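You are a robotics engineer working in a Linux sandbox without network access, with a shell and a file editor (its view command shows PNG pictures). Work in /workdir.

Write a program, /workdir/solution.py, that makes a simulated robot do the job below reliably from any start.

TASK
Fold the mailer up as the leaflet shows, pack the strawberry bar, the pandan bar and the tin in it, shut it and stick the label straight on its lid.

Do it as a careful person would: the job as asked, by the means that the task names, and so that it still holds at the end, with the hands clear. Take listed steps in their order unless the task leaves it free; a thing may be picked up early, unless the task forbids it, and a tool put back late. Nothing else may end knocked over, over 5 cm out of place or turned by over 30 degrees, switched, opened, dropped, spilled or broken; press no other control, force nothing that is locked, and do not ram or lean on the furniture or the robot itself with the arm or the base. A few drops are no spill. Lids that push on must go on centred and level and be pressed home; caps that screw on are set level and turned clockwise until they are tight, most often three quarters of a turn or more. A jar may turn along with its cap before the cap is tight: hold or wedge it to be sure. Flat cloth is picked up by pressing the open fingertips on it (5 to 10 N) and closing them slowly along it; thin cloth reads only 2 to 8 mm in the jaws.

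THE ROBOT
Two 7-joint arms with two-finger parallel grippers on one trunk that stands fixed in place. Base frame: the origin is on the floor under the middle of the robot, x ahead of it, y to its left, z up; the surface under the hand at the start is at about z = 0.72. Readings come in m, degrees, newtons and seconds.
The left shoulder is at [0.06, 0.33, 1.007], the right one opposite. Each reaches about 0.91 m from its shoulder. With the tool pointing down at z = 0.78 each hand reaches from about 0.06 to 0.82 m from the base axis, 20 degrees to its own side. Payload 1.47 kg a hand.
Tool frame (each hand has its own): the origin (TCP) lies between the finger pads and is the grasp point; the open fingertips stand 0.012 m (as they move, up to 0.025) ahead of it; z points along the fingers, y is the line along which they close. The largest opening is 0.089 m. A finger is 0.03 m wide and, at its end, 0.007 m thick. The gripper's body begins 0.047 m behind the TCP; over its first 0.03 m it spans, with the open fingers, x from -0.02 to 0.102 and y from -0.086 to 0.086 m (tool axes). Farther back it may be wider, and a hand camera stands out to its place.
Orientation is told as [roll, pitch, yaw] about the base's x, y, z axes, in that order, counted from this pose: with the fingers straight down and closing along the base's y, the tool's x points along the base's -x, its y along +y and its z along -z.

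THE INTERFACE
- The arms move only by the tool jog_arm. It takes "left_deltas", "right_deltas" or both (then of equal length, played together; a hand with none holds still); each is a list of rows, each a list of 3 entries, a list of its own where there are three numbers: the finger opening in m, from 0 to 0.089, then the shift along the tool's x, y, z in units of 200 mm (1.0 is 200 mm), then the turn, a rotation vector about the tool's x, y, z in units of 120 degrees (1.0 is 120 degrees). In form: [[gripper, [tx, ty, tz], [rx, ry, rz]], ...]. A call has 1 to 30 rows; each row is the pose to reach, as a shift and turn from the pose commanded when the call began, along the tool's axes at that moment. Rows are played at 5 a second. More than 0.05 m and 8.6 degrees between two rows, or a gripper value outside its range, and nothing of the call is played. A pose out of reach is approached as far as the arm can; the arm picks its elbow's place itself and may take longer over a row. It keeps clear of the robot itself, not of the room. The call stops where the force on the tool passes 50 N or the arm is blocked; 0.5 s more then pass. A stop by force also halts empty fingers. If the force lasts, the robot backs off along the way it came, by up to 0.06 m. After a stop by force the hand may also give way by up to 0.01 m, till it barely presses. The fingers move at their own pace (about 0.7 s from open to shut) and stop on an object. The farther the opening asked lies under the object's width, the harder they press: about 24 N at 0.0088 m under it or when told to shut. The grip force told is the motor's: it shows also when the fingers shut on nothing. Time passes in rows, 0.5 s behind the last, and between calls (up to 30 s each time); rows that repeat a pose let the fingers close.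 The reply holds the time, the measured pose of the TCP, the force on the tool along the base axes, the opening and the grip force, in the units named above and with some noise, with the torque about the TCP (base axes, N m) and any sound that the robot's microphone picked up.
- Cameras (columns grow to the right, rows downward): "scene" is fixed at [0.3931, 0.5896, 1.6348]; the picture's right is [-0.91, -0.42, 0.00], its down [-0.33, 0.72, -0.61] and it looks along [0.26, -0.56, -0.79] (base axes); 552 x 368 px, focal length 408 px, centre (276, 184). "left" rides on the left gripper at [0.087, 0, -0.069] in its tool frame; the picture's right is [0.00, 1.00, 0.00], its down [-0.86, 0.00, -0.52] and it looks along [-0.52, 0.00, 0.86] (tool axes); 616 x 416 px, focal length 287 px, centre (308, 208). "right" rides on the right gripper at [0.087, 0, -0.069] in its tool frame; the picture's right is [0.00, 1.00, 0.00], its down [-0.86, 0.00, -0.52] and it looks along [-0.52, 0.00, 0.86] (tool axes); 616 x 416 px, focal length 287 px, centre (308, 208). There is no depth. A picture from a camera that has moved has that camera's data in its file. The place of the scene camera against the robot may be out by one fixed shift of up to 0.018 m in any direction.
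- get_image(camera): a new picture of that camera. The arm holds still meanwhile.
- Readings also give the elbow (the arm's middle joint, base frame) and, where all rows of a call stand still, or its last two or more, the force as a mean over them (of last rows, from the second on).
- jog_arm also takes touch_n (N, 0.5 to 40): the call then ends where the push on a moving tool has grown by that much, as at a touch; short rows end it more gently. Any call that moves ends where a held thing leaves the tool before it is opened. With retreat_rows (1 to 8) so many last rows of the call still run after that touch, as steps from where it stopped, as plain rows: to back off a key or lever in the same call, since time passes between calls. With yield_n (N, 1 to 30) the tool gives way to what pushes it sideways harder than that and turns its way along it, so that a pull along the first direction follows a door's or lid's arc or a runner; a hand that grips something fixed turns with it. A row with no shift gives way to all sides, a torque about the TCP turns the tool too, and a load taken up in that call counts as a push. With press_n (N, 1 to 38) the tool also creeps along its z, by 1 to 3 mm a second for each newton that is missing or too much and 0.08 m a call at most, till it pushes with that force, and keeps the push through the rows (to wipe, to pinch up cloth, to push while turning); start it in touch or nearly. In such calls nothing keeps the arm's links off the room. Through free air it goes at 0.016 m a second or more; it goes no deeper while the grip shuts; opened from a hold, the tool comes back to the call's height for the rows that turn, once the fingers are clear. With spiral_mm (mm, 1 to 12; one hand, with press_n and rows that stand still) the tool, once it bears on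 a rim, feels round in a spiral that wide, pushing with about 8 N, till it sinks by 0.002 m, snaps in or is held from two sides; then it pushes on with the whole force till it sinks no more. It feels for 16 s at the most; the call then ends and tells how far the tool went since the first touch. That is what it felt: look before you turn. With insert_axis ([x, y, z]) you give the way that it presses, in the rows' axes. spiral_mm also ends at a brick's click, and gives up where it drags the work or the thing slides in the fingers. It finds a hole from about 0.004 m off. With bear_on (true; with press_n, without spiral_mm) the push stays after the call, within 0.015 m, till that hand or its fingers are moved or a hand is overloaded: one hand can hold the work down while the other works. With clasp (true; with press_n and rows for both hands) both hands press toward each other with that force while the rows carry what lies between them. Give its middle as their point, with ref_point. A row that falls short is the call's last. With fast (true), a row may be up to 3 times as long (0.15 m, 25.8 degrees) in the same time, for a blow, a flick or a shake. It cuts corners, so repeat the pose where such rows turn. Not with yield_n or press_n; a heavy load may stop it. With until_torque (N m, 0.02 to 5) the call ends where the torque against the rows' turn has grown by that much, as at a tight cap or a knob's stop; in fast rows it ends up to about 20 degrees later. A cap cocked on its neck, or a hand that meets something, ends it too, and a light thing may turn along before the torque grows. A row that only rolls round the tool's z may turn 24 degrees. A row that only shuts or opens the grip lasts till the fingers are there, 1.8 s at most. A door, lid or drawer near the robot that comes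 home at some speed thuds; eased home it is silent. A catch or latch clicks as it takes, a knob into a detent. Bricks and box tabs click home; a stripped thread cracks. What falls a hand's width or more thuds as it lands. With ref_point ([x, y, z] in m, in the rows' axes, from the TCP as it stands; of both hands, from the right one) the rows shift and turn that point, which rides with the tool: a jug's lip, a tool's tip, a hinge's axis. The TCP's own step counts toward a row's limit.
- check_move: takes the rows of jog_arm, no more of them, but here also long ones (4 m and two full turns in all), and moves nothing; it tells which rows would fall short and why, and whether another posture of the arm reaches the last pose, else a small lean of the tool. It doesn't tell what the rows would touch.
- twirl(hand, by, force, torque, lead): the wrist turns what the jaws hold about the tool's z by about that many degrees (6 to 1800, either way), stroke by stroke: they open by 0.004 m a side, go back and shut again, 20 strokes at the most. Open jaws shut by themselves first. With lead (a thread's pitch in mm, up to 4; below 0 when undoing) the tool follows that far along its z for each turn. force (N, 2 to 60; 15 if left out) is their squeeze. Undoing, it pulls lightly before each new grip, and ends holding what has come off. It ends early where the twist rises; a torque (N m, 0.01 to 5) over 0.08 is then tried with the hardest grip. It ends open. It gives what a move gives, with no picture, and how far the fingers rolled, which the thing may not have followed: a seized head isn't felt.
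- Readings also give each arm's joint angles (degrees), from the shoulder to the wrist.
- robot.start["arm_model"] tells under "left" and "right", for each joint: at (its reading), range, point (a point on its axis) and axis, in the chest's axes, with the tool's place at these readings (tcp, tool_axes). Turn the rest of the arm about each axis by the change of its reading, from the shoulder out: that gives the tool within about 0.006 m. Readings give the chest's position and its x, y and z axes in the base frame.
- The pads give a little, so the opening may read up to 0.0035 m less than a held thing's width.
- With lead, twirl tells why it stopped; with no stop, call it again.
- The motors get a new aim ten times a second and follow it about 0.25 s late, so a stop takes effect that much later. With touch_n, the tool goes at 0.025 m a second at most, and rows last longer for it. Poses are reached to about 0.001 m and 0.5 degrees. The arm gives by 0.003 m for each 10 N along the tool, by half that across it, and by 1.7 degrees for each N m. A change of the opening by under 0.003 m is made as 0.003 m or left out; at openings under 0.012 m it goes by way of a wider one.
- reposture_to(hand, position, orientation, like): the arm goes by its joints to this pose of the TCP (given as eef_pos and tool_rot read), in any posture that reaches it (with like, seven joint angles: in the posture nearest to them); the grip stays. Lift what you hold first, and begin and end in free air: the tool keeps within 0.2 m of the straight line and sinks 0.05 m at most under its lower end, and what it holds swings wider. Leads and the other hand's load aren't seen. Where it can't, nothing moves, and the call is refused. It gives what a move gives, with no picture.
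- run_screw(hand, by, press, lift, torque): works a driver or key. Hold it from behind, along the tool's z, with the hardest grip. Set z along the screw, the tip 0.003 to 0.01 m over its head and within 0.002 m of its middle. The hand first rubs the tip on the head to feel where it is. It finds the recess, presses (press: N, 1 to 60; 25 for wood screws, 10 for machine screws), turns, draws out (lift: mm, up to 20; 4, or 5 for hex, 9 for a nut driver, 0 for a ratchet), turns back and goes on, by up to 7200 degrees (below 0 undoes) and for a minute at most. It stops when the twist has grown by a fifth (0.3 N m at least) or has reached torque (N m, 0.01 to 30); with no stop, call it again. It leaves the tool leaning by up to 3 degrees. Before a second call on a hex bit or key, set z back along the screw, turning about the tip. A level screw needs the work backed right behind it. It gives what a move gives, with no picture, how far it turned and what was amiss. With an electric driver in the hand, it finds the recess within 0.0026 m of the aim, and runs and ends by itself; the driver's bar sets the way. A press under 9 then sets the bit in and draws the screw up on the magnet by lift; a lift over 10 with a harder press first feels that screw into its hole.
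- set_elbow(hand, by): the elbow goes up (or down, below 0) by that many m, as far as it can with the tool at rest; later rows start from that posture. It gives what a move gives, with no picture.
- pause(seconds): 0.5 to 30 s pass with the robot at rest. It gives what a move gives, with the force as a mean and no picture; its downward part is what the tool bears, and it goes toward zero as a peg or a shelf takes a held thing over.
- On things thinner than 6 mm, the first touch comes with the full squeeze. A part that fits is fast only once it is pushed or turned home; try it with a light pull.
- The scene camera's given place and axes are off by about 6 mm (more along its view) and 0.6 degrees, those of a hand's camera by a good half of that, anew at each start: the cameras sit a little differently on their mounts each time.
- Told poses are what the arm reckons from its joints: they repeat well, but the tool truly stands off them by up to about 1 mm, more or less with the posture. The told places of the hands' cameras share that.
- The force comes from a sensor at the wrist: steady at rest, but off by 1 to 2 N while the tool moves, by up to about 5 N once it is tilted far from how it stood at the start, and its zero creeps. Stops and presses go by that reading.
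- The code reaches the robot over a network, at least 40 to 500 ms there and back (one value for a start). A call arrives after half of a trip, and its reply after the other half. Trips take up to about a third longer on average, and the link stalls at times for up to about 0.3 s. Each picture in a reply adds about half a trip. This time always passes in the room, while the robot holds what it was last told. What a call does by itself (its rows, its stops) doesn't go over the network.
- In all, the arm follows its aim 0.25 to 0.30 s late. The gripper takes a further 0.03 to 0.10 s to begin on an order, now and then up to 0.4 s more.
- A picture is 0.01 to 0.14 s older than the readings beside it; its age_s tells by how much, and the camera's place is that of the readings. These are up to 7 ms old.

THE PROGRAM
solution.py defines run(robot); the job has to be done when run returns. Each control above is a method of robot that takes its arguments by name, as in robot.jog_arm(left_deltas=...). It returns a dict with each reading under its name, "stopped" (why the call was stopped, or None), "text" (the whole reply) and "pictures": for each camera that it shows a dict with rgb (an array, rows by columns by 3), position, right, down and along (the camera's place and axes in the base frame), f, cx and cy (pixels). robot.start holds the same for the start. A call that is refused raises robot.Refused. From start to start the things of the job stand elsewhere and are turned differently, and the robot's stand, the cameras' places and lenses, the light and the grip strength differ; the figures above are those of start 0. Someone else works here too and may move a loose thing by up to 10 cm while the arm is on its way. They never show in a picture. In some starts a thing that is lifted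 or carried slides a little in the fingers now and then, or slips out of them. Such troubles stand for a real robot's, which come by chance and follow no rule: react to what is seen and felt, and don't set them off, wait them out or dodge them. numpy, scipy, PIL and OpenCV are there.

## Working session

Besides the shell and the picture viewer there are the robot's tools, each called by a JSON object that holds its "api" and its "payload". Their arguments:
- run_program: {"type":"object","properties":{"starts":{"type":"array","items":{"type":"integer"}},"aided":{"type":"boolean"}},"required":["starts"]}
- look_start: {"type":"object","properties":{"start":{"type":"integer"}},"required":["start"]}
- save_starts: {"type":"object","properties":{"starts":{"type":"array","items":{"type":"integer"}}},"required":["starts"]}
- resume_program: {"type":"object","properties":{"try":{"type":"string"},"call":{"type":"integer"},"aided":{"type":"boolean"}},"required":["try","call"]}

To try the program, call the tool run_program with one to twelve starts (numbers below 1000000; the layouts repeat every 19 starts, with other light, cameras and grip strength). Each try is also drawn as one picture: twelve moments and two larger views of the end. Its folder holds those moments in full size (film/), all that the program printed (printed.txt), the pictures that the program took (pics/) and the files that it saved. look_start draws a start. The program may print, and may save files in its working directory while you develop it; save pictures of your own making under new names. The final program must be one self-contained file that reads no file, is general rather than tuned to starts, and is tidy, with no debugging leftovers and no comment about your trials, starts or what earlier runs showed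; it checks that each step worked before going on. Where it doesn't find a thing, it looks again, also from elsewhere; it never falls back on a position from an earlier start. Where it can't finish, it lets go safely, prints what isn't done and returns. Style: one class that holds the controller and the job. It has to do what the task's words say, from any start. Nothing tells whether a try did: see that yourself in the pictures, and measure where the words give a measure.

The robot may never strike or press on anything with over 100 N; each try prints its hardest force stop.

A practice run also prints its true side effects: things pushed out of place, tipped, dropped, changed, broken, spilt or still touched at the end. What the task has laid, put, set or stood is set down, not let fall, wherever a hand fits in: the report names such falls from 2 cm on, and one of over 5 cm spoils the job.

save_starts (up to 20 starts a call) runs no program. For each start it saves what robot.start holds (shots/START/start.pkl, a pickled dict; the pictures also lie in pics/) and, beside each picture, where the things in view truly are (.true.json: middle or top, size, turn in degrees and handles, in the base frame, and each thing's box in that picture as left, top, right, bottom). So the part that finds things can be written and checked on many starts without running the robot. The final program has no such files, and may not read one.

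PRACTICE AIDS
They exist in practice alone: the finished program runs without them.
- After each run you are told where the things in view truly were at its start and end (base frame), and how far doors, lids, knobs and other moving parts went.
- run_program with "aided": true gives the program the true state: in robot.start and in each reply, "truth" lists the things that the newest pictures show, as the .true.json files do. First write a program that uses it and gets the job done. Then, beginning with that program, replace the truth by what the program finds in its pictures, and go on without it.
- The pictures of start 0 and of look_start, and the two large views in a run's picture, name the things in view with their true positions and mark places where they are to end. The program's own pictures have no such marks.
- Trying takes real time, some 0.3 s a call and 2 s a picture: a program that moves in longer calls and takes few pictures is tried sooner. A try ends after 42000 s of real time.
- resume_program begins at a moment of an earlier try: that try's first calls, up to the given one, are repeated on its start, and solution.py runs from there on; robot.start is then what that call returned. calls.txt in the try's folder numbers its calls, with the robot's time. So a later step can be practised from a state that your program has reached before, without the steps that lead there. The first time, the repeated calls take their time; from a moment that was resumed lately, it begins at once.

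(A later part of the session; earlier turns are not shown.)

```bash
cd /workdir && cat fold.py && cat flow.py && cat st.py && cat dev.py
```

```text
    # ---- folding

    def scoop(self, edge, outward, aside, flip, pin, push):
        """Get the outer finger's pad behind a panel's edge while the far hand pins the floor at pin.

        One corner of the pad is pressed to the edge and rolled up with it, then the other corner is swung
        in lower down. Gives the edge's offset from where it was expected.
        """
        hand, out, lift = self.near, compass(outward), 28 * sin(14) + 0.5

        def corner(gap, height, *tilt):
            p = pose([*edge, height] + gap * out, hook_axes(outward, aside, *tilt), OPEN, (-14 * aside, OPEN / 2, 0))
            return flipped(p) if flip else p

        self.move(self.far, up(pin, 8), other=[corner(7, 10, 6, 2.5, 0)], step=45)
        down = self.touch(hand, corner(7, -6, 6, 2.5, 0), force=2, step=2)
        height = down[0][2] - corner(7, 0, 6, 2.5, 0)[0][2]
        self.hold_down(self.far, pin, 33)
        contact, give = corner(0, height, 6, 2.5, 0), self.compliance(hand)
        aim = 2 * out - give @ (3 * Z + 2 * out)
        for _ in range(12):
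            self.move(hand, shifted(contact, aim), step=3, settle=1)
            force = self.force(hand)
            missing = push + force[2] - force @ out
            if missing < 1 and force[2] > 1.5:
                break
            aim = aim - give @ (np.clip(missing, -2, 3) * (force[2] > 1.5) * out + np.clip(3 - force[2], -1, 2) * Z)
        offset = (self.actual(hand)[0] - contact[0]) @ out * out + height * Z
        self.S(f'edge {offset.round(1)}')
        by = offset - self.compliance(hand) @ (push * out)
        self.move(hand, shifted(corner(0, lift, 6, 3, 14), by), step=5, angle=4)
        self.move(hand, shifted(corner(0, lift, 0, 3.5, 14), by), shifted(corner(4, lift, -9, 5, 14), by), step=5, angle=3)
        self.S('scooped')
        return offset

    def pressed(self, path, steps, offset, outward, slant=0.):
        """A lifting path aimed into the edge, so that the pad keeps its friction hold."""
        give, out = self.compliance(self.near), compass(outward)
        result = []
        for p, (angle, push, *_) in zip(path, steps):
            along = cos(slant) * (cos(angle) * out + sin(angle) * Z) + sin(slant) * compass(outward + 90)
            result.append(shifted(p, (offset @ along - offset[2] * along[2]) * along + offset[2] * Z - push * give @ along))
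        return result

    def raise_back(self):
        self.make_room('back', 1)
        near, far = self.near, self.far
        path = [flipped(on_wing(angle, 164.8, *rest)) for angle, _, *rest in BACK_LIFT]
        first = flipped(pose([237, 97, 0], hook_axes(19.3, 1, 6, 2.5, 0), OPEN, (-14, OPEN / 2, 0)))
        pin = pose([-25, -40, 7], tool(-90, -5, -18))
        self.approach(near, [first, path[0], path[-1]], 280)
        self.approach(far, [pin])
        offset = self.scoop((230.4, 95), 19.3, 1, True, pin, 6.5)
        lift = self.pressed(path, BACK_LIFT, offset, 0, 19.3)
        self.move(near, lift[0], step=6, angle=4)
        self.move(near, *lift[1:3], step=10)
        self.move(near, *lift[3:], step=18)
        self.S('back up')
        self.move(near, *path[-2:2:-1], shifted(path[3], [16, 0, -4]), shifted(path[3], [20, 0, 100]), step=25)
        self.let_up(far)

    def crease_back(self):
        self.make_room('back', 1)
        near, far = self.near, self.far

        def behind(angle, radius, depth, along, *lean):
            point = [56.4 + radius * cos(angle) + 1.5 * sin(angle), along, 1.5 + radius * sin(angle) - 1.5 * cos(angle)]
            return pose(point, tool(0, *lean), 0, (-15, 0, -depth))

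        path = [behind(*step) for step in BACK_CREASE]
        pin = pose([0, -205, 5], tool(0, 0, -15))
        self.approach(near, [path[0], path[5], path[8], path[-1]], 280)
        self.approach(far, [pin])
        self.move(far, up(pin, 8), other=[up(path[0], 70)], step=45)
        self.hold_down(far, pin, 32)
        self.move(near, *path[:9], step=20)
        self.move(near, *path[9:12], step=12)
        self.overbend(lambda angle: behind(angle, 62, 0, 40, 4, 6), 135)
        free = behind(84, 150, 0, 118, 10, 24)
        self.move(near, *path[11:5:-1], free, shifted(free, [15, 70, 40]), step=20)
        self.let_up(far)

    def overbend(self, at, start):
        """Press a wall far over and give the crease time to set."""
        self.move(self.near, at(start), at(146), at(155), step=6, settle=10)
        self.move(self.near, at(161), step=3, settle=10)
        self.move(self.near, at(166), step=3, settle=18)
        self.S('166')
        self.move(self.near, at(150), at(start), step=8)

    def raise_front(self):
        self.make_room('front', 1, -1)
        near = self.near
        path = [on_front(angle, 74.6, *rest) for angle, _, *rest in FRONT_LIFT]
        first = flipped(pose([-138, 30, 0], hook_axes(180, -1, 6, 2.5, 0), OPEN, (14, OPEN / 2, 0)))
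        over = [on_front(angle, 63, 0, 0, 14, 8, 22) for angle in (80, 90)]
        self.approach(near, [first, path[1], path[-1], over[-1]])
        offset = self.scoop((-131, 30), 180, -1, True, self.pin_floor(-45, -24), 6.5)
        lift = self.pressed(path, FRONT_LIFT, offset, 180)
        self.move(near, *lift[:3], step=8)
        self.move(near, *lift[3:], *over, step=7)
        self.S('front up')
        rest = [on_front(angle, 76, 12, 0, 14, 8, 22) for angle in (68, 54, 36)]
        self.move(near, over[0], *rest, shifted(rest[-1], [-14, 0, 0]), shifted(rest[-1], [-16, 0, 60]), step=12)
        self.leave_floor()

    def crease_front(self):
        self.make_room('front', 1, -1)
        near, far = self.near, self.far

        def behind(angle, radius, depth):
            point = [-56.4 - radius * cos(angle) - 1.5 * sin(angle), -40, 1.5 + radius * sin(angle) - 1.5 * cos(angle)]
            return pose(point, tool(75, -14, 10), 0, (10, 7, -depth))

        hook = [behind(32, 86, 12)] + [behind(angle, 75, 12) for angle in (36, 50, 64)]
        over = [behind(angle, 63, 0) for angle in (78, 92, 105, 118, 130, 158)]
        pin = pose([-15, -205, 5], tool(0, 0, -18))
        self.approach(near, [hook[0], over[1], over[-1]])
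        self.approach(far, [pin])
        self.move(far, up(pin, 8), other=[up(hook[0], 30)], step=45)
        self.hold_down(far, pin, 32)
        self.move(near, *hook, *over[:5], step=12)
        self.overbend(lambda angle: behind(angle, 63, 0), 135)
        self.move(near, *over[-2::-1], behind(60, 80, 12), behind(66, 170, 12), step=15)
        self.let_up(far)

    def fold_ear(self, end):
        """Sweep the ear of the back (end 1) or front (end -1) wall round, pushing low down by its foot."""
        path = [pose([end * (56.4 + 0.1 * z - radius * sin(angle)), 89.8 + radius * cos(angle), z], tool(*lean))
                for angle, radius, z, *lean in EAR_SWEEP[end]]
        behind = shifted(path[0], [26 * end, 0, 0])
        start = shifted(behind, [0, 45, 20])
        self.approach(self.near, [start, behind, *path[::3]])
        self.move(self.near, up(start, 60), start, behind, step=45)
        self.move(self.near, *path, step=9, settle=3)
        self.move(self.near, *path[-2:3:-1], shifted(path[4], [0, 50, 40]), step=15)
        self.S('ear rest')

    def fold_ears(self, side):
        self.make_room('side', side)
        pin = self.pin_floor()
        self.move(self.far, up(pin, 8), step=45)
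        self.hold_down(self.far, pin, 22)
        self.fold_ear(1)
        self.fold_ear(-1)
        self.leave_floor()

    def pin_floor(self, y=-12, lean=-11):
        """Bring the far hand in under the standing lid, to just over the place where it is to pin the floor."""
        pin = pose([-18, y, 3 - 15 * sin(lean)], tool(180, -3, lean))
        entry = shifted(pin, [-24, 0, 90])
        self.approach(self.far, [entry, pin])
        self.move(self.far, entry, shifted(pin, [-8, 0, 55]), up(pin, 25), step=30)
        return pin

    def leave_floor(self):
        self.let_up(self.far, 25)
        here = self.aimed(self.far)
        self.move(self.far, shifted(here, [-8, -15, 55]), shifted(here, [-24, -60, 90]), shifted(here, [-20, -130, 130]))

    def fold_side(self, side):
        self.make_room('side', side)
        near, far = self.near, self.far
        path = [on_hinge(93, 90, -1, -14, angle, 155.2, *rest) for angle, _, *rest in SIDE_LIFT]
        first = pose([-14, 255, 0], hook_axes(90, -1, 6, 2.5, 0), OPEN, (14, OPEN / 2, 0))

        def rolled(roll, reach, pitch, opening, finger):
            point = panel_point({'left outer': 90, 'left top': roll / 2, 'left inner': roll / 2}, 'left inner',
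                                (-12, 175.2 + reach, 0))
            return pose(point, tool(180, 0, pitch), opening, (0, finger * opening / 2, 0))

        over = [rolled(roll, 62, pitch, 18, 1) for roll, pitch in ((5, 20), (20, 24), (35, 28), (52, 28), (65, 24), (78, 20))]
        self.approach(near, [first, path[1], path[-1], over[-1]])
        offset = self.scoop((-14, 248.5), 90, -1, False, self.pin_floor(), 4.5)
        lift = self.pressed(path, SIDE_LIFT, offset, 90)
        self.move(near, lift[0], step=6, angle=4)
        self.move(near, *lift[1:3], step=10)
        self.move(near, *lift[3:], step=12)
        self.S('side up')
        self.move(near, *over[:4], step=8)
        self.leave_floor()
        self.move(near, *over[4:], step=8)
        self.S('roll 78')
        self.move(near, rolled(88, 60, 20, 18, 1), *(rolled(88, 58, 20, g, 1) for g in (12, 6, 0)), step=5)
        self.move(near, rolled(90, 55, -10, 0, -1), step=5)
        self.move(near, *(rolled(92, 54, -10, g, -1) for g in range(8, 81, 8)), step=6)
        self.move(near, rolled(95, 54, 12, 80, -1), step=6, angle=4)
        steps = []
        for roll in range(102, 167, 8):
            pitch, reach = np.interp(roll, (95, 140, 166), (12, 5, 0)), np.interp(roll, (95, 140), (54, 66))
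            inset = 95.5 - rolled(roll, reach, 0, 0, 0)[0][1]
            steps.append(rolled(roll, reach, pitch, inset / cos(pitch), -1))
        self.move(near, *steps[:6], step=6)
        self.S('roll 142')
        self.move(near, *steps[6:], step=6)
        self.S('roll 166')
        low = pose([-12, 89.6, 12], tool(180), 6)
        self.move(near, opened(shifted(low, [0, -3, 0]), 14), opened(low, 0), step=3, settle=4)
        self.S('squeeze')
        self.move(near, low, settle=2)
        low = up(low, -4)
        for force in (20, 30, 42):
            self.bear(near, low, force * Z, within=4, along=np.outer(Z, Z))
        self.S(f'pushed {self.actual(near)[0][2] - 25:.1f}')
        self.move(near, self.aimed(near), settle=10)
        self.move(near, up(low, 2), step=4)
        self.move(near, opened(up(low, 2), 24), settle=1)
        self.move(near, opened(up(low, 20), 60), opened(up(low, 95), 70))

    def stand_back(self):
        """Both hands up, out to their sides and into a known posture."""
        for hand in HANDS:
            self.park(hand)

    # ---- the job

    def persist(self, step, tries=3):
        """Repeat a step that ends in a setback."""
        for attempt in range(tries):
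            try:
                return step(attempt)
            except RuntimeError as setback:
                if attempt == tries - 1:
                    raise
                print(f'Trying again: {setback}.')
                self.withdraw()

    def work(self, action, *arguments, **wanted):
        """Work on the mailer and look at it, until each named fold has its least angle; the other is the usual one."""
        for _ in range(4):
            try:
                action(*arguments)
            except RuntimeError as setback:
                print(f'Looking again: {setback}.')
                self.withdraw()
            self.look({name: usual for name, (_, usual) in wanted.items()})
            short = [name for name, (least, _) in wanted.items() if self.folds[name] < least]
            if not short:
                return
        raise RuntimeError(f'the {short[0]} fold does not hold')

    def fold_walls(self):
        self.work(self.raise_back, back=(30, 52))
        self.work(self.crease_back, back=(87, 93), lid=(-20, 3))
        self.work(self.raise_front, front=(28, 52))
        self.work(self.crease_front, front=(87, 93))

    def fold_sides(self):
        first = min((1, -1), key=lambda side: self.best_place('side', side)[1])
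        for side in (first, -first):
            name = HANDS[side < 0]
            self.work(self.fold_ears, side, **{f'{name} {end} ear': (60, 80) for end in ('back', 'front')})
            self.work(self.fold_side, side, **{f'{name} {part}': (75, 90) for part in ('outer', 'top', 'inner')})

def st_survey(c): c.persist(c.survey)
def st_back(c): c.work(c.raise_back, back=(30, 52))
def st_back2(c): c.work(c.crease_back, back=(87, 93), lid=(-20, 0), tuck=(-60,0), **{h+' back ear':(-90,-37) for h in HANDS})
def st_front(c): c.work(c.raise_front, front=(28, 52))
def st_front2(c): c.work(c.crease_front, front=(87, 93), **{h+' front ear':(-90,-33) for h in HANDS}); c.first=min((1, -1), key=lambda side: c.best_place('side', side)[1])
def ears(c,side): c.work(c.fold_ears, side, **{f'{HANDS[side<0]} {end} ear': (60, 80) for end in ('back', 'front')})
def wall(c,side): c.work(c.fold_side, side, **{f'{HANDS[side<0]} {part}': (75, 90) for part in ('outer', 'top', 'inner')})
def st_ears(c): ears(c,c.first)
def st_side(c): wall(c,c.first)
def st_ears2(c): ears(c,-c.first)
def st_side2(c): wall(c,-c.first)
def rel(c,n):
    if n not in c.T: return n
    t=c.T[n]; m=c.true_place(); p=turn(Z,-m[2])@(1000*np.array(t['centre'])-[m[0],m[1],720]); return f"{n[:3]} {p.round(0)} {(t['yaw']-m[2]+90)%180-90:.0f} t{t['tilt']}"
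def st_tin(c): c.make_room('pack',1); c.pack('tin')
def st_bar1(c): c.pack('strawberry bar')
def st_bar2(c): c.pack('pandan bar'); print(*[rel(c,n) for n in ITEMS],sep='; '); c.look(); c.make_room('shut',-1)
def st_wing1(c): c.work(c.fold_wing,1,**{'left wing':(86,92)})
def st_wing2(c): c.work(c.fold_wing,-1,**{'right wing':(86,92)})
def st_lid(c): c.work(c.shut_lid,lid=(85,91),tuck=(75,89))
def rep(c,tag,f0):
    t=c.T.get('label')
    if t: c.S(f"label {tag} g {c.opening('left'):.1f} {c.to_frame((1000*np.array(t['centre']),np.eye(3),0))[0].round()} {t['yaw']} t{t['tilt']}")
def st_peel(c): c.peel_label()
def st_lay(c): c.lay_label()
def st_dab(c): c.press_label()
ALL='survey back back2 front front2 ears side ears2 side2 tin bar1 bar2 wing1 wing2 lid peel lay dab'.split()

import pickle
np.set_printoptions(suppress=True)
SHORT=lambda n:n.replace('mailer ','').replace(' wall','').replace('left ','L').replace('right ','R').replace(' ','').replace('backear','be').replace('frontear','fe').replace('lidwing','w').replace('wing','w').replace('outer','o').replace('inner','i').replace('flap','')
class Dev(Job):
    def note(s,o,name):
        s.n+=1
        if o.get('truth'):
            s.new=set()
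            for t in o['truth']: s.T[t['name']]=t; s.new.add(t['name'])
        s.log.append({k:v for k,v in o.items() if k!='pictures'}); s.log[-1].update(n=s.n,name=name)
    def call(s,name,**kw):
        try: o=getattr(s.robot,name)(**kw)
        except s.robot.Refused as e: s.n+=1; print(f'  !{s.n} refused',kw.get('hand'),str(e)[:70]); raise
        s.note(o,name); s.reply=o
        x=[l for l in o['text'].split('\n') if l and not l.startswith(('left_','right_','chest','time_s','stops so')) and 'joints allow' not in l]
        x=[l for l in x if not('touch_n' in kw and 'as was asked' in l) and not(name=='reposture_to' and 'went by' in l) and name!='pause']
        if x: print(f'  !{s.n}',' / '.join(x)[:150])
        return o
    def picture(s,cam):
        o=s.robot.get_image(camera=cam); s.note(o,'get_image'); s.rgb=o['pictures'][cam]['rgb']; return o['pictures'][cam]
    pic=picture
    def snap(s,h):
        v=Job.snap(s,h); v.rgb=s.rgb; return v
    def approach(s,h,path,*a,**k):
        e=Job.approach(s,h,path,*a,**k)
        if e<5 and VERBOSE: print('  ease',h,round(e))
        return e
    def true_place(s):
        m=s.T['mailer']; return np.array([1000*m['centre'][0],1000*m['centre'][1],(m['yaw']+180)%180-90])
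    def move(s,*a,**k):
        try: Job.move(s,*a,**k)
        except RuntimeError: s.S('STOP',a[0],1); s.pic('scene'); raise
    def S(s,tag,h=None,loud=0):
        h=h or s.near; f=lambda v,n=1:' '.join(f'{x:.{n}f}' for x in v); t=f"{tag}: F {f(s.force(h))} g {s.opening(h):.0f}/{s.reply[h+'_finger_force']:.0f}"
        if tag.startswith(('room','survey','label')) or 'board' in tag: t=tag; loud=not(tag.startswith('room') and tag.count(str(s.place.round()))==2)
        elif 'mailer' in s.T:
            m=s.T['mailer']; c=s.axes.T@(1000*np.array(m['centre'])-s.origin)
            ang={SHORT(n):s.T[n]['now'] for n in sorted(s.new) if 'now' in s.T[n] and n.startswith('mailer')}
            t+=' | '+' '.join(f'{k}={v:.0f}' for k,v in ang.items() if abs(v-s.shown.get(k,0))>1.5); s.shown.update({k:v for k,v in ang.items() if abs(v-s.shown.get(k,0))>1.5})
            if 'mailer' in s.new and (np.abs(c[:2]).max()>2.5 or m['tilt']): t+=f" | {f(c,0)} {m['yaw']} t{m['tilt']}"
        s.trace.append(f'{s.n} {t}')
        if VERBOSE or loud: print(t)
    def report(s,views,folds,support,expected):
        tr={SHORT(n):t['now'] for n,t in s.T.items() if 'now' in t}; t=f'look@{s.n} s{support:.2f}'
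        if 'mailer' in s.T: t+=f' err {(s.place-s.true_place()).round(1)}'
        t+=' '+' '.join(f"{SHORT(k)}={v:.0f}"+(f"({tr[SHORT(k)]:.0f})" if SHORT(k) in tr else '') for k,v in folds.items() if k in (expected or {}) or abs(v-tr.get(SHORT(k),v))>6)
        s.trace.append(t); print(t)
        pickle.dump(dict(views=[{**{k:getattr(v,k) for k in('hand','place','axes','focal','centre')},'known':v.known>0.5,'png':cv2.imencode('.png',v.rgb)[1],'cast':s.cast[v.hand]} for v in views],place=s.place,folds=s.folds,found=folds,expected=expected,T=dict(s.T)),open(f'look_{s.n}.pkl','wb'))
    def report_item(s,item,place,score,support):
        t=s.T.get(item); s.S(f'spot {item[:3]} {place.round()} {score:.2f} {support:.2f}'+(f" err {(place[:2]-1000*np.array(t['centre'][:2])).round(1)}" if t else ''),'right')
    def report_slip(s,item,grip,values,support,view):
        t=s.T.get(item); x=''
        if t:
            h=s.measured('right'); c=grip[1]@h[1].T@(1000*np.array(t['centre'])-h[0])+grip[0]-[0,0,9]; x=f" true centre {c.round(1)} t{t['tilt']}"
        s.S(f'slip {values.round(1)} {support:.2f}'+x,'right',np.abs(values).max()>3)
def run(robot):
    c=Dev.__new__(Dev)
    if RESUME:
        c.__dict__.update(pickle.load(open(f'/workdir/runs/{RESUME}/state_{STAGES[0].split(":")[0]}.pkl','rb'))); c.robot=robot; c.reply={**c.last,**robot.start}
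    else:
        c.n=0; c.shown={}; c.T={t['name']:t for t in robot.start.get('truth') or []}; c.new=set(c.T); c.__init__(robot)
    c.log=[]; c.trace=[]
    try:
        for name in STAGES:
            a=name.split(':'); c.last={k:v for k,v in c.reply.items() if k!='pictures'}
            pickle.dump({k:v for k,v in c.__dict__.items() if k not in('robot','reply','log','rgb')},open(f'state_{a[0]}.pkl','wb')); c.trace.append(f'== {a[0]} @{c.n} t={c.reply["time_s"]:.0f}')
            if VERBOSE: print(c.trace[-1])
            if a[-1]=='stop' or globals()['st_'+a[0]](c) is False: break
    except RuntimeError as e: print('GAVE UP',e)
    finally: pickle.dump(c.log,open('log.pkl','wb')); open('trace.txt','w').write('\n'.join(c.trace)+'\n')
```

```bash
cd /workdir && cat pack.py && cat eye.py
```

```text
    # ---- packing

    def spot(self, item, view, near, reach):
        """Where a thing lies in a view, as (x, y, yaw) and the height of its foot; None if it is not seen."""
        solid = ITEMS[item].solid
        shape = cv2.convexHull(solid[:, :2].astype(np.float32))[:, 0]
        on_card = cv2.dilate(silhouette(view, self.mailer()), np.ones((7, 7))) > 0
        view.maps['tin'] = np.where(on_card, view.maps['gold'], view.maps['tin'])
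        place, score = search([view], item, ground_points(near, reach, 3, self.table + 20), [shape], [grown(shape, 12)],
                              [0] if solid is TIN else range(0, 180, 6))
        inside = within(place, self.place, PANELS['floor'][3])
        foot = 3 if inside else 6 * within(place, self.board, BOARD)
        place, support = refine([view], item, lambda v, _: placed([solid], v, self.table + foot), place, (8, 8, 8),
                                (12, 8, 5, 4))
        self.report_item(item, place, score, support)
        return (place, foot) if score > 0.45 and (inside or score + support > 1.1) else None

    def packed(self, item):
        """Whether a thing is seen inside the mailer."""
        for camera, lean in ((180, 8), (165, 4)):
            self.set_frame(self.place)
            found = self.spot(item, self.peer('right', (0, 0, 0), 430, camera, lean, camera - 180), self.place, 90)
            if found and within(found[0], self.place, PANELS['floor'][3]):
                return True
        return False

    def take(self, item, attempt):
        """Find a thing, look again from just over it until it lies where it was expected, and pick it up."""
        hand, thing = 'right', ITEMS[item]
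        self.set_frame((0, 0, 0))
        middle = self.board + (0, 0.4, 0.7)[attempt % 3] * (self.place - self.board)
        view = self.peer(hand, (*middle[:2], 0), 400 + 40 * (attempt % 3), 165 - 12 * attempt, 0, -8)
        found, yaw, wide = self.spot(item, view, middle, 240), None, thing.width + 24
        for _ in range(4):
            if not found:
                break
            place, foot = found
            yaws = (self.board if thing.solid is TIN else place)[2] + np.array([0, 180])
            if yaw is not None:
                yaw = max(yaws, key=lambda option: cos(option - yaw))
                if np.linalg.norm(place[:2] - self.aimed(hand)[0][:2] + thing.ahead * compass(yaw)[:2]) < 25:
                    return self.pick_up(item, grip_on(thing, (*place[:2], yaw), foot))
            grips = {yaw: grip_on(thing, (*place[:2], yaw), foot) for yaw in yaws}
            yaw = max(grips, key=lambda yaw: self.posture(hand, [up(grips[yaw], 200), grips[yaw]])[0])
            self.approach(hand, [grips[yaw]], 290)
            self.move(hand, opened(up(grips[yaw], 70), wide), step=45)
            found = self.spot(item, self.snap(hand), place, 150)
        raise RuntimeError(f'the {item} is not in sight')

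    def pick_up(self, item, grip):
        hand, width = 'right', grip[2]
        self.move(hand, opened(up(grip, 70), width + 24), opened(up(grip, 36), width + 24))
        if self.touch(hand, opened(grip, width + 24), force=8, step=5):
            raise RuntimeError(f'something is in the way of the fingers at the {item}')
        for opening in (width + 4, width - 3):
            self.move(hand, opened(grip, opening), settle=3)
        self.S('grip', hand)
        self.move(hand, opened(up(grip, 30), width - 3), step=10, carrying=True, settle=3)
        self.S('lifted', hand)
        self.check_grip(item)

    def check_grip(self, item):
        if not -2 < self.opening('right') - ITEMS[item].width < 6:
            raise RuntimeError(f'the {item} is not in the hand')

    def slip(self, item, grip):
        """How a bar has shifted (x, z) and tipped in the fingers, seen against the grip that took it."""
        thing, view, hand = ITEMS[item], self.snap('right'), self.measured('right')

        def model(values, _):
            solid = (thing.solid - grip[0]) @ turn(Y, values[2]).T + [values[0], 0, values[1]]
            return [solid @ grip[1] @ hand[1].T + hand[0]]

        evidence = (2 * view.maps[item] - 1) * view.known
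        start = max(np.mgrid[-18:19:6, -12:7:6, -16:33:8].reshape(3, -1).T,
                    key=lambda v: np.vdot(silhouette(view, model(v, view)), evidence) - 10 * np.abs(v).sum())
        values, support = refine([view], item, model, start, (4, 4, 5), (14, 8, 5, 4))
        self.report_slip(item, grip, values, support, view)
        return values

    def put(self, item):
        """Lower a held thing to the mailer's floor, allowing for how it sits in the fingers, and let go."""
        hand, thing = 'right', ITEMS[item]
        self.set_frame(self.place)
        down = opened(grip_on(thing, (thing.x, thing.y, 0), 3), thing.width - 3)
        entry = shifted(down, [-30, 0, 130])
        self.approach(hand, [entry, down])
        self.move(hand, entry, step=30, carrying=True, settle=1)
        self.check_grip(item)
        if thing.solid is BAR:
            x, z, tip = self.slip(item, grip_on(thing, (0, 0, 0), 0))
            level = turn(Y, -np.clip(tip, -3, 14))
            down = down[0] - level @ [np.clip(x, -8, 14), 0, min(z, 2)], level @ down[1], down[2]
        self.move(hand, up(down, 82), up(down, 24), step=15, carrying=True)
        self.S('low', hand)
        at = self.touch(hand, up(down, -4), force=6, step=3) or down
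        self.S(f'down {at[0][2] - down[0][2]:.1f}', hand)
        self.move(hand, opened(up(at, 0.5), thing.width + 6), settle=2)
        if thing.last != thing.y:
            self.push_aside(thing)
        here = self.aimed(hand)
        self.move(hand, shifted(here, -70 * here[1][:, 2]), shifted(here, [-30, 0, 60] - 70 * here[1][:, 2]), step=20)

    def push_aside(self, thing):
        """With the fingers still astride a thing, push it to its side wall; the hand rolls to clear that wall."""
        way, opening = np.sign(thing.last - thing.y), thing.width + 6
        x, lean, height = (thing.x, thing.lean, 15) if thing.solid is TIN else (thing.x - 4, -7, 13)
        path = [pose([x, thing.y + part * (thing.last - thing.y) - way * (thing.width / 2 + 2 * (part == 0)), height],
                     tool(180, lean, -way * 30 * part ** 0.7), opening, (0, -way * opening / 2, 0))
                for part in np.linspace(0, 1, 7)]
        self.move('right', *path, step=8, angle=5, settle=2)
        self.S('pushed', 'right')
        self.move('right', shifted(path[-1], [0, -2 * way, 3]))

    def pack(self, item):
        def attempt_it(attempt):
            self.park('left')
            if attempt == 0 or not self.packed(item):
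                self.take(item, attempt)
                self.put(item)
                if not self.packed(item):
                    self.look()
                    raise RuntimeError(f'the {item} is not in the mailer')

        self.persist(attempt_it, 7)

    # ---- shutting

    def fold_wing(self, side):
        self.set_frame(self.place, side)
        near, far = self.near, self.far
        peak = 156 if self.folds.get(near + ' wing', 0) < 70 else 163

        def sweep(angle):
            lean = [np.interp(angle, *np.array(WING_SWEEP).T[[0, i]]) for i in (1, 2)]
            point = panel_point({'back': 90, 'left wing': angle}, 'left wing', (198, 134, 0))
            return against(point, compass(angle), tool(90, *lean))

        path = [sweep(angle) for angle in np.r_[-22:peak - 10:15, peak]]
        start = shifted(path[0], [0, 25, 60])
        grip = pose(on_lid(0, 'tuck', 22, -35, 0, 1.5), tool(-90, 0, -25))
        self.approach(near, [start, *path[::4], path[-1]])
        self.approach(far, [grip])
        self.move(far, opened(up(grip, 70), 60), opened(grip, 60), step=25)
        self.move(far, grip, settle=2)
        self.move(near, start, path[0], step=30)
        self.move(near, *path[1:5], step=10)
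        self.move(near, *path[5:-1], step=10)
        self.move(near, path[-1], step=5, settle=25)
        self.S('peak')
        self.move(near, *path[-2:4:-1], shifted(path[5], [0, 50, 50]), step=15)
        self.let_go_tuck()

    def let_go_tuck(self):
        here = opened(self.aimed(self.far), 50)
        self.move(self.far, here, settle=1)
        self.move(self.far, shifted(here, -75 * here[1][:, 2]))

    def steady_box(self):
        """The near hand bears on its side wall, clear of the wing's way."""
        pin = pose([0, 101.5, 74.5], tool(90, 0, 28))
        self.approach(self.near, [pin])
        self.move(self.near, shifted(pin, [0, 30, 60]), up(pin, 8), step=45)
        self.hold_down(self.near, pin, 24)

    def crease_tuck(self):
        far = self.far
        bend = [pose(on_lid(0, 'tuck', 44, -56, tuck, 1.5), turn(Y, -tuck) @ tool(-90, 0, -80)) for tuck in range(0, 97, 12)]
        start = opened(shifted(bend[0], [0, -60, 10]), 56)
        self.steady_box()
        self.approach(far, [start, *bend[::4]])
        self.move(far, start, opened(bend[0], 56), step=25)
        self.move(far, bend[0], settle=2)
        self.move(far, *bend[1:], step=12, settle=15)
        self.S('tuck 96', far)
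        self.move(far, *bend[-2:4:-1], step=12)
        self.let_go_tuck()
        self.S('tuck rest', far)

    def astride(self, lid, tuck, reach, tilt, opening=None):
        """The front finger's tip on the tuck flap and, unless an opening is given, the other's on the lid."""
        axes = tool(-90, -tilt)
        front = on_lid(lid, 'tuck', reach, -10, tuck)
        if opening is None:
            normal = np.array([cos(lid), 0, sin(lid)])
            opening = (on_lid(lid, 'lid', 0) - front) @ normal / cos(lid - tilt)
        thick = np.interp(lid + tuck - tilt, (80, 100), (6.5, 0))
        return pose(front, axes, opening, (0, opening / 2 + thick, 0))

    def tuck_in(self):
        near, far = self.near, self.far
        bend = [self.astride(0, tuck, np.interp(tuck, (57, 112), (50, 44)), 0, 80) for tuck in (30, *range(46, 113, 11))]
        swing = [self.astride(lid, 114, 42, 0.45 * lid) for lid in range(0, 63, 6)]
        self.approach(far, [bend[0], bend[-1], swing[-1]])
        self.move(far, up(bend[0], 30), bend[0], step=30)
        self.move(far, *bend[1:5], step=6)
        self.move(far, *bend[5:], step=6)
        self.S('112', far)
        self.move(far, *(self.astride(0, 113, 43, 0, g) for g in (70, 60, 50)), swing[0], step=6)
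        self.move(far, *swing[1:4], step=8)
        self.move(far, *swing[4:7], step=8)
        self.move(far, *swing[7:], step=8)
        self.S('60', far)

        def pressing(lid, opening):
            return pose(on_lid(lid, 'lid', 74, -10), tool(-90, np.interp(lid, (60, 90), (-27, -8))), opening, (0, -opening / 2, 0))

        self.move(far, pressing(65, 52), pressing(69, 60), pressing(73, 68), step=4)
        self.S('73', far)
        self.move(far, pressing(80, 72), pressing(86, 72), step=4)
        self.S('86', far)
        self.move(far, pressing(90, 72), step=2, settle=10)
        self.S('90', far)
        self.move(far, up(pressing(90, 72), 30), shifted(pressing(90, 72), [0, -80, 120]))

    def shut_lid(self):
        self.set_frame(self.place, -1)
        self.crease_tuck()
        self.tuck_in()
        top = pose([-40, -10, 78.3], tool(-90))
        self.move(self.far, up(top, 30), up(top, 8), step=30, settle=2)
        self.touch(self.far, up(top, -9), force=10, step=2)
        self.S(f'pressed z {self.actual(self.far)[0][2] - 24.4:.1f}', self.far)
        self.move(self.far, up(top, 40))
        self.let_up(self.near)

    # ---- label

    def peel_label(self):
        """Scoop up the label's free left corner, pinch it and peel the rest off the feeder."""
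        hand = 'left'
        at = lambda *how, **more: up(on_label(*how, **more), FEEDER_HEIGHT + 0.6)
        self.park('right')
        self.set_frame((0, 0, 0))
        self.label = self.find_label([self.peer(hand, (*self.label[:2], FEEDER_HEIGHT), 300, 200, -5)], self.label, 200)
        self.set_frame(self.label)
        under = shifted(at(30), [-17, 0, -17])
        self.approach(hand, [under, at(0), at(0, roll=25)])
        self.move(hand, shifted(under, [-25, 0, 70]), shifted(under, [-20, 0, 0]), step=40)
        self.move(hand, under, shifted(at(30), [-11, 0, -6]), at(30), step=6)
        self.move(hand, at(20), at(10), at(0), settle=2)
        rep(self,'pinch',0)
        self.move(hand, at(0, roll=25), up(at(0, roll=25), 6), step=4, angle=5, carrying=True, settle=1)
        self.move(hand, shifted(at(0, roll=25), [-10, 5, 40]), shifted(at(0, roll=10), [-30, 0, 130]), step=15, carrying=True, settle=3)
        rep(self,'up',0)
        self.pic('left')

    def lay_label(self):
        """Drape the label on the lid; the right hand pins it while the left one draws its finger out."""
        hand = 'left'
        self.set_frame(self.place)
        at = lambda *how, **more: shifted(on_label(*how, **more), [0, LABEL_Y, 77.5])
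        over = shifted(at(0, roll=10), [22, -22, 90])
        pin = pose([30, LABEL_Y - 33, 78], tool(-90, 8, -20))
        self.move(hand, up(over, 40), over, step=30, angle=5, carrying=True, settle=3)
        self.move(hand, shifted(at(0, roll=10), [20, -20, 50]), shifted(at(0, roll=10), [6, -6, 12]), up(at(0), 1), step=8, carrying=True, settle=2)
        rep(self,'laid',0)
        self.approach('right', [pin])
        self.move('right', up(pin, 12), step=45)
        self.hold_down('right', pin, 10)
        self.move(hand, *(up(at(g), 1) for g in (10, 20, 30)), settle=2)
        self.move(hand, shifted(at(30), [-14, 0, 6]), shifted(at(30), [-30, 0, 10]), step=5)
        self.move(hand, shifted(at(30), [-60, 30, 100]))
        self.let_up('right')
        self.park(hand)
        rep(self,'free',0)

    def press_label(self):
        hand = 'right'
        for x, y in ((0, 0), (0, -1), (1, -1), (1, 0), (1, 1), (0, 1), (-1, -1), (-1, 0), (-1, 1)):
            spot = pose([30.7 * x, LABEL_Y + 33.3 * y, 77], tool(-90))
            self.move(hand, up(spot, 14), up(spot, 3), step=15)
            self.move(hand, up(self.touch(hand, up(spot, -10), force=6, step=2) or spot, -2.5), settle=2)
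            self.move(hand, up(spot, 14), step=15)
        rep(self,'dabbed',0)
        self.stand_back()


# ---- pictures

def log_colours(rgb):
    """Per pixel: log of red over green, log of green over blue, and the lightness."""
    logs = np.log(cv2.GaussianBlur(rgb.astype(np.float32), (0, 0), 0.6) + 4)
    return logs[..., 0] - logs[..., 1], logs[..., 1] - logs[..., 2], np.exp(logs.mean(2))


def colour_cast(rgb):
    """The tint of the white table, which is the brightest large thing in view."""
    red, yellow, light = log_colours(rgb)
    bright = (light > np.percentile(light, 80)) & (rgb.max(2) < 250)
    return np.median(red[bright]), np.median(yellow[bright])


def ramp(value, low, high):
    return np.clip((value - low) / (high - low), 0, 1)


def filled(image):
    """A colour map without the holes that glare and print leave in it."""
    mask = cv2.morphologyEx((image > 0.5).astype(np.uint8), cv2.MORPH_CLOSE, np.ones((3, 3)))
    for contour in cv2.findContours(mask, cv2.RETR_EXTERNAL, cv2.CHAIN_APPROX_SIMPLE)[0]:
        cv2.fillPoly(mask, [cv2.convexHull(contour) if np.ptp(contour, axis=0).max() < 130 else contour], 1)
    return np.maximum(image, cv2.erode(mask, np.ones((3, 3))))


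def colour_maps(rgb, cast):
    """How much each pixel looks like each kind of thing, from 0 to 1."""
    red, yellow, light = log_colours(rgb)
    red, yellow, light = red - cast[0], yellow - cast[1], light / np.percentile(light, 88)
    brown, hue = 1.53 * red + 2.53 * yellow, 0.86 * red - 0.52 * yellow
    card = ramp(brown, 0.1, 0.9) * ramp(np.abs(hue), 0.22, 0.12)
    berry, pandan = filled(ramp(hue, 0.18, 0.36)), filled(ramp(-red, 0.1, 0.4))
    no_bar = 1 - cv2.dilate(np.maximum(berry, pandan), np.ones((5, 5)))
    return {'card': card, 'light': light,
            'label': ramp(cv2.morphologyEx(light, cv2.MORPH_CLOSE, np.ones((5, 5))), 0.3, 0.9),
            'board': ramp(light, 0.72, 0.55) * ramp(light, 0.15, 0.25) * (1 - card),
            'strawberry bar': berry, 'pandan bar': pandan, 'tin': filled(ramp(brown, 0.25, 0.65) * no_bar),
            'gold': filled(ramp(-hue, 0.04, 0.14) * ramp(brown, 0.5, 0.9) * no_bar)}


def project(view, points):
    local = (points - view.place) @ view.axes
    return view.centre + view.focal * local[..., :2] / np.maximum(local[..., 2:], 1)


def remounted(view, mount):
    """A camera's place and axes, shifted (mm) and turned (degrees) on its mount."""
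    return view.place + view.axes @ mount[:3], view.axes @ turn(mount[3:], 1)


def sample(image, pixels):
    pixels = pixels.astype(np.float32) - 0.5
    return cv2.remap(image, pixels[..., 0], pixels[..., 1], cv2.INTER_LINEAR)


def silhouette(view, solids):
    """The mask of some convex solids in a view."""
    mask = np.zeros(view.known.shape, np.uint8)
    for solid in solids:
        hull = cv2.convexHull(np.round(8 * project(view, solid) - 4).clip(-1e6, 1e6).astype(np.int32))
        cv2.fillConvexPoly(mask, hull, 1, shift=3)
    return mask.astype(np.float32)


def outline(view, solids):
    """Points along the solids' common outline: the corners they lie between, how far along, and the normals."""
    first, found = 0, []
    for solid in solids:
        pixels = project(view, solid).astype(np.float32)
        ring = cv2.convexHull(pixels, returnPoints=False)[:, 0]
        for a, b in zip(ring, np.roll(ring, -1)):
            along = pixels[b] - pixels[a]
            length = np.linalg.norm(along)
            count = min(int(length / 4), 150)
            found += [(first + a, first + b, (i + 0.5) / count, along[1] / length, -along[0] / length) for i in range(count)]
        first += len(solid)
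    found = np.reshape(found, (-1, 5))
    return found[:, :2].astype(int), found[:, 2:3], found[:, 3:]


def refine(views, kind, model, start, spread, spans=(10, 6, 4, 3, 3)):
    """Fit the outline of model(values, view), a list of convex solids, to the edges of one kind of colour.

    Gives the values and the share of the outline that then lies on an edge.
    """
    start, spread = np.array(start, float), np.array(spread, float)
    values, support = start, 0.
    for span in spans:
        rows, misses, hits = [np.diag(1 / spread)], [(start - values) / spread], []
        for view in views:
            solids = model(values, view)
            ends, part, normal = outline(view, solids)

            def pixels(solids):
                corners = np.vstack(solids)
                return project(view, corners[ends[:, 0]] * (1 - part) + corners[ends[:, 1]] * part)

            if not len(ends):
                continue
            here, steps = pixels(solids), np.arange(-span - 2, span + 2.1, 0.5)
            across = here[:, None] + normal[:, None] * steps[:, None]
            usable = (sample(view.known, across).min(1) > 0.5) & (sample(silhouette(view, solids), across[:, steps == 2])[:, 0] < 0.3)
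            profile = sample(view.maps[kind], across)
            fall = np.maximum(profile[:, :-6] - profile[:, 6:], 0)
            middle = steps[3:-3]
            best = np.argmax(fall * (1 - 0.4 * np.abs(middle) / span), 1)
            peak = np.maximum(fall - 0.4 * fall[np.arange(len(best)), best, None], 0) * (np.abs(middle - middle[best, None]) < 2.1)
            miss = peak @ middle / (peak.sum(1) + 1e-6)
            strong = usable & (fall[np.arange(len(best)), best] > 0.3)
            weight = strong / np.hypot(1, 4 * miss / span)
            slopes = [((pixels(model(values + step, view)) - here) * normal).sum(1) / 0.1 for step in 0.1 * np.eye(len(values))]
            rows.append(np.transpose(slopes) * weight[:, None])
            misses.append(miss * weight)
            hits += list((strong & (np.abs(miss) < 1.5))[usable])
        values = values + np.linalg.lstsq(np.vstack(rows), np.concatenate(misses), rcond=None)[0]
        support = np.sum(hits) / max(len(hits), 20)
    return values, support


def ground_points(middle, half, cell, height):
    steps = cell * np.arange(-half // cell, half // cell + 1)
    x, y = np.meshgrid(middle[0] + steps, middle[1] + steps)
    return np.dstack([x, y, np.full_like(x, height)]).astype(float)


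def search(views, kind, points, inside, outside, yaws):
    """The best match, on a level grid of points, for polygons of one colour that lie within others of another.

    Gives (x, y, yaw) and a score that is 1 for a perfect match.
    """
    seen = sum(sample(view.known, project(view, points)) for view in views)
    evidence = sum(sample((2 * view.maps[kind] - 1) * view.known, project(view, points)) for view in views)
    evidence /= np.maximum(seen, 1)
    cell = points[0, 1, 0] - points[0, 0, 0]
    half = int(max(np.linalg.norm(polygon, axis=1).max() for polygon in outside) / cell) + 1
    best = -1., None
    for yaw in yaws:
        masks = np.zeros((2, 2 * half + 1, 2 * half + 1), np.uint8)
        for mask, polygons in zip(masks, (inside, outside)):
            for polygon in polygons:
                corners = np.array(polygon) @ turn(Z, yaw)[:2, :2].T / cell + half
                cv2.fillPoly(mask, [np.round(8 * corners).astype(np.int32)], 1, shift=3)
        ring = masks[1] > masks[0]
        kernel = (masks[0] / masks[0].sum() - ring / ring.sum()).astype(np.float32) / 2
        score = cv2.filter2D(evidence, -1, kernel, borderType=cv2.BORDER_CONSTANT)
        if score.max() > best[0]:
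            best = score.max(), np.r_[points.reshape(-1, 3)[score.argmax(), :2], yaw]
    return best[1], best[0]


def measure_mailer(views, place, folds, expected, table):
    """The mailer's place and fold angles that best explain the card in the views, and the fit's support."""
    folds = {**folds, **expected}
    names = list(folds)
    start = np.r_[place, list(folds.values())]
    evidence = [(2 * view.maps['card'] - 1) * view.known for view in views]

    def model(values, _=None):
        return placed(mailer_solids(dict(zip(names, values[3:]))), values, table)

    def overlap(values):
        solids = model(values)
        covered = sum(np.vdot(silhouette(view, solids), e) for view, e in zip(views, evidence))
        return covered - 3 * np.abs(values - start)[3:].sum()

    def climb(values, free, sizes):
        best = overlap(values)
        for size in sizes:
            for step in [sign * size * (0.4 if i == 2 else 1) * unit[i] for i in free for sign in (1, -1)] * 2:
                while (score := overlap(values + step)) > best:
                    values, best = values + step, score
        return values

    unit, worked = np.eye(len(start)), [3 + names.index(name) for name in expected]
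    values = climb(start, range(3), (8, 3))
    for i in worked:
        angles = [start[i], *range(-50 if names[i - 3].endswith(('ear', 'tuck')) else 0, 131, 10)]
        values = max((values + (angle - values[i]) * unit[i] for angle in angles), key=overlap)
    values = climb(values, [0, 1, 2, *worked], (16, 6))
    values = climb(values, range(len(start)), (3,))
    values, support = refine(views, 'card', model, values, [6, 6, 4] + [2] * len(names), (8, 5, 3, 3))
    return values[:3], dict(zip(names, values[3:])), support
```

```bash
cd /workdir && cat model.py && cat t21.py && cat dry.py && cat lg.py && ls runs | tail -5
```

```text
exec(open('/workdir/lib2.py').read())
import json,glob
def _mir(p): return [(x,-y) for x,y in p]
def _rect(x0,x1,y0,y1): return [(x0,y0),(x1,y0),(x1,y1),(x0,y1)]
PAN={'floor':(None,None,None,_rect(-56.4,56.4,-93,93)),
 'front':('floor',(-56.4,0),(0,1,0),_rect(-131,-56.4,-90,90)),
 'back':('floor',(56.4,0),(0,-1,0),_rect(56.4,131.7,-90,90)),
 'lid':('back',(131.7,0),(0,-1,0),_rect(131.7,241.5,-82,82)),
 'tuck':('lid',(241.5,0),(0,-1,0),[(241.5,-77.5),(290,-77.5),(304,-71.5),(310,-57.5),(310,57.5),(304,71.5),(290,77.5),(241.5,77.5)])}
for S,s in (('L',1),('R',-1)):
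    m=(lambda p:p) if s>0 else _mir; ax=(s,0,0)
    ear=[(58.5,89.8),(129,89.8),(127.5,117),(113.5,142),(58.5,142)]
    PAN[S+'be']=('back',(0,s*89.8),ax,m(ear)); PAN[S+'fe']=('front',(0,s*89.8),ax,m([(-x,y) for x,y in ear]))
    PAN[S+'o']=('floor',(0,s*93),ax,m(_rect(-57.5,57.5,93,168.4)))
    PAN[S+'t']=(S+'o',(0,s*168.4),ax,m(_rect(-54,54,168.4,175.2)))
    PAN[S+'i']=(S+'t',(0,s*175.2),ax,m([(-53.5,175.2),(53.5,175.2),(50.5,248.5),(-50.5,248.5)]))
    PAN[S+'w']=('lid',(0,s*81.8),ax,m([(134.5,81.8),(235,81.8),(212,147.5),(180,147.5),(160,130),(144,108)]))
def frames(A):
    T={}
    for n,(par,h,ax,poly) in PAN.items():
        if par is None: T[n]=(np.eye(3),np.zeros(3)); continue
        R,t=T[par]; Q=rot(ax,A.get(n,0)); c=np.array([*h,1.5]); T[n]=(R@Q,t+R@(c-Q@c))
    return T
def at(A,n,x,y,z=1.5):
    R,t=frames(A)[n]; return R@[x,y,z]+t
def poly_sd(poly,X):
    P=np.array(poly,float); E=np.roll(P,-1,0)-P; D=X[:,None,:]-P
    t=np.clip((D*E).sum(2)/(E*E).sum(1),0,1); d=np.linalg.norm(D-t[...,None]*E,axis=2).min(1)
    cr=E[:,0]*D[...,1]-E[:,1]*D[...,0]; ins=(cr>0).all(1)|(cr<0).all(1)
    return np.where(ins,-d,d)
def hand_boxes(g):
    z=tipz(g); B={}
    for s in (1,-1):
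        k='+' if s>0 else '-'; y=lambda a,b:sorted((s*a,s*b))
        B['tip'+k]=((-15.5,15.5),y(g/2,g/2+6.5),(z-11,z)); B['fin'+k]=((-16,16),y(g/2,g/2+12),(z-42,z-11))
        B['lnk'+k]=((-19,19),y(g/2+4,g/2+27),(z-56,z-38)); B['knu'+k]=((-19,19),y(max(0,g/2-12),50+g*.41),(min(z-76,-55),z-54))
    B['palm']=((-28,28),(-51,51),(-70,-47)); B['body']=((-38,38),(-51,51),(-150,-70))
    B['box']=((-60,-35),(-18,18),(-125,-85)); B['cam']=((72,112),(-20,20),(-103,-68)); B['stalk']=((38,85),(-6,6),(-140,-100))
    B['flange']=((-42,42),(-42,42),(-215,-150))
    return {k:np.array(v,float) for k,v in B.items()}
def box_pts(b,step):
    ax=[np.linspace(lo,hi,max(2,int(np.ceil((hi-lo)/step))+1)) for lo,hi in b]
    G=np.stack(np.meshgrid(*ax,indexing='ij'),-1).reshape(-1,3)
    return G[((G==b[:,0])|(G==b[:,1])).any(1)]
_hp={}
def hand_pts(g):
    g=round(g)
    if g not in _hp:
        L=[(k,box_pts(b,5 if k[:3] in('tip','fin') else 10)) for k,b in hand_boxes(g).items()]
        _hp[g]=(np.vstack([p for _,p in L]),np.array(sum([[k]*len(p) for k,p in L],[])))
    return _hp[g]
def box_sd(b,X):
    q=np.maximum(b[:,0]-X,X-b[:,1]); return np.linalg.norm(np.maximum(q,0),axis=1)+np.minimum(q.max(1),0)
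def hand_sd(P,X,skip=()):
    Y=(X-P[0])@P[1]; best=(1e9,'')
    for k,b in hand_boxes(P[2]).items():
        if k[:3] not in skip: best=min(best,(box_sd(b,Y).min(),k))
    return best
_pp={}
def pan_pts(n):
    if n not in _pp:
        P=np.array(PAN[n][3],float); G=np.stack(np.meshgrid(np.arange(P[:,0].min(),P[:,0].max(),6),np.arange(P[:,1].min(),P[:,1].max(),6)),-1).reshape(-1,2)
        G=G[poly_sd(P,G)<0]; E=[np.linspace(a,b,int(np.linalg.norm(b-a)/3)+2) for a,b in zip(P,np.roll(P,-1,0))]
        G=np.vstack([G]+E); _pp[n]=np.c_[G,np.full(len(G),1.5)]
    return _pp[n]
def clear(P,A,other=None,contact=(),lim=8):
    """list of (clearance,what) below lim"""
    out=[]; T=frames(A); H,names=hand_pts(P[2]); X=H@P[1].T+P[0]
    for n,(R,t) in T.items():
        d,k=hand_sd(P,pan_pts(n)@R.T+t,('tip','fin') if n in contact else ())
        if d-1.5<lim and not(n not in contact and k[:3]=='tip' and abs(R[2,2])>.999 and t[2]<1 and d>-1): out.append((round(d-1.5),k+'/'+n))
    m=np.array([k[:3] not in('tip','fin') for k in names]); i=np.argmin(np.where(m,X[:,2],1e9))
    if X[i,2]<lim+3: out.append((round(X[i,2]),names[i]+'/table'))
    if other is not None:
        d,k=hand_sd(other,X)
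        if d<lim+15: out.append((round(d),'other '+k))
    return sorted(out)
def layouts():
    L={}
    for i in range(19):
        T={}
        for f in glob.glob(f'/workdir/shots/{i}/pics/*.true.json'):
            for t in json.load(open(f))['things']: T[t['name']]=t
        L[i]=T
    return L
def draw(items,views=((-60,25),(0,0),(-90,0),(0,90)),sc=0.9,size=(400,330),ctr=(0,0,80)):
    """items: (angles, [hand poses]); one row of views each"""
    rows=[]
    for A,Hs,*tag in items:
        F=[]
        for n,(R,t) in frames(A).items(): F.append((np.c_[np.array(PAN[n][3]),np.full(len(PAN[n][3]),1.5)]@R.T+t,(190,150,100)))
        for j,P in enumerate(Hs):
            for k,b in hand_boxes(P[2]).items():
                for a in range(3):
                    for e in (0,1):
                        u,v=[i for i in range(3) if i!=a]; q=np.zeros((4,3)); q[:,a]=b[a,e]; q[:,u]=b[u,[0,1,1,0]]; q[:,v]=b[v,[0,0,1,1]]
                        F.append((q@P[1].T+P[0],(90,90,90) if k in('cam','stalk') else [(120,160,230),(230,130,130)][j]))
        ims=[]
        for az,el in views:
            V=np.array([[0,-1,0],[0,0,-1],[1,0,0]])@rot('y',-el)@rot('z',-az); im=np.full((size[1],size[0],3),255,np.uint8); zb=np.full(im.shape[:2],1e9)
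            yy,xx=np.mgrid[:size[1],:size[0]]
            for q,col in F:
                c=(q-ctr)@V.T*sc+[size[0]/2,size[1]/2,0]; n=np.cross(c[1]-c[0],c[2]-c[0]); n/=np.linalg.norm(n)+1e-9
                m=np.zeros(zb.shape,np.uint8); cv2.fillPoly(m,[np.round(c[:,:2]).astype(np.int32)],1); cv2.polylines(m,[np.round(c[:,:2]).astype(np.int32)],True,2)
                z=np.clip(c[0,2]-((xx-c[0,0])*n[0]+(yy-c[0,1])*n[1])/(n[2] if abs(n[2])>1e-3 else 1e-3),c[:,2].min(),c[:,2].max())-(m==2)*1.5
                w=(m>0)&(z<zb); zb[w]=z[w]; im[w&(m==1)]=np.array(col)*(0.65+0.35*abs(n[2])); im[w&(m==2)]=40
            if tag: cv2.putText(im,str(tag[0]),(3,14),0,0.5,(0,0,0),1)
            ims.append(im)
        rows.append(np.hstack(ims))
    from PIL import Image; Image.fromarray(np.vstack(rows)).save('/workdir/v/a.png')
exec(open('/workdir/model.py').read())
exec(open('/workdir/job.py').read())
import pickle
class FakeRobot:
    def __init__(s,i): s.start=pickle.load(open(f'/workdir/shots/{i}/start.pkl','rb'))
J=Job(FakeRobot(8))
for i,T in layouts().items():
    out=[]
    for n,th in ITEMS.items():
        if n not in T: out.append(f'{n[:3]} ?'); continue
        t=T[n]; p=1000*np.array(t['centre'][:2]); d=np.linalg.norm(p-[60,-330])
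        e=[max(J.posture('right',[up(g,h),g])[0] for g in [grip_on(th,(*p,t['yaw']+k),6) for k in(0,180)]) for h in (70,260)] if d>600 else (99,99)
        out.append(f"{n[:3]} {p.round().astype(int)} y{t['yaw']:4.0f} d{d:.0f} e{e[0]:.0f}/{e[1]:.0f}")
    print(i,' | '.join(out))
exec(open('/workdir/model.py').read())
exec(open('/workdir/job.py').read())
rep=lambda *a:0
class FakeRobot:
    def __init__(s,i): s.start=pickle.load(open(f'/workdir/shots/{i}/start.pkl','rb'))
class Dry(Job):
    def __init__(s):
        Job.__init__(s,FakeRobot(8)); s.rec=[]; s.paths=[]
    def S(s,*a): pass
    def pic(s,*a): pass
    def park(s,h): s.aim[h]=s.to_base(pose([0,500*(1 if h==s.near else -1),400],tool(0)))
    def approach(s,h,path,height=CLEAR):
        over=up(path[0],max(0,height-path[0][0][2])); s.aim[h]=s.to_base(opened(over,0)); s.paths.append((h,[over,*path]))
    def move(s,hand,*path,other=None,**k):
        paths={hand:path}
        if other: paths[HANDS[hand=='left']]=other
        for h,r in s.rows(paths,15,8).items():
            s.rec+=[(h,s.to_frame(p)) for p in r]; s.aim[h]=r[-1]
        return True
    def touch(s,h,goal,**k): s.move(h,up(goal,6)); return up(goal,6)
    def bear(s,*a,**k): pass
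    def actual(s,h): return s.aimed(h)
    def force(s,h): return np.array([0,0,3.])
    def compliance(s,h): return 0.1*np.eye(3)
def ears(c): pin=c.pin_floor(); c.move(c.far,up(pin,8)); c.hold_down(c.far,pin,22); c.fold_ear(1); c.fold_ear(-1); c.leave_floor()
STG={'back':lambda c:c.raise_back(),'back2':lambda c:c.crease_back(),'front':lambda c:c.raise_front(),'front2':lambda c:c.crease_front(),'ears':ears,'side':lambda c:c.fold_side(),
 'wing':lambda c:(c.fold_wing(156),c.let_go_tuck()),'tuck':lambda c:(c.crease_tuck(),c.tuck_in())}
def record(name):
    c=Dry(); c.set_frame((400,0,0)); STG[name](c); return c
import pickle,sys,numpy as np,glob
np.set_printoptions(suppress=True,linewidth=200)
L=pickle.load(open(glob.glob(f'/workdir/runs/{sys.argv[1]}*/log.pkl')[0],'rb'))
for o in L:
    if int(sys.argv[2])<=o['n']<int(sys.argv[3]) and 'left_eef_pos' in o:
        print(o['n'],o['name'][:4],*[f"{h[0]} {np.round(np.array(o[h+'_eef_pos'])*1000,1)} {o[h+'_tool_rot']} g{o[h+'_grip_width']*1000:.1f} F{o[h+'_contact_force']} T{o[h+'_wrist_torque']} q{np.round(o[h+'_joint angles']).astype(int)}" for h in (sys.argv[4:] or ('left','right'))])
067_start46
068_start38
068_start46
069_start46
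069_start52
```

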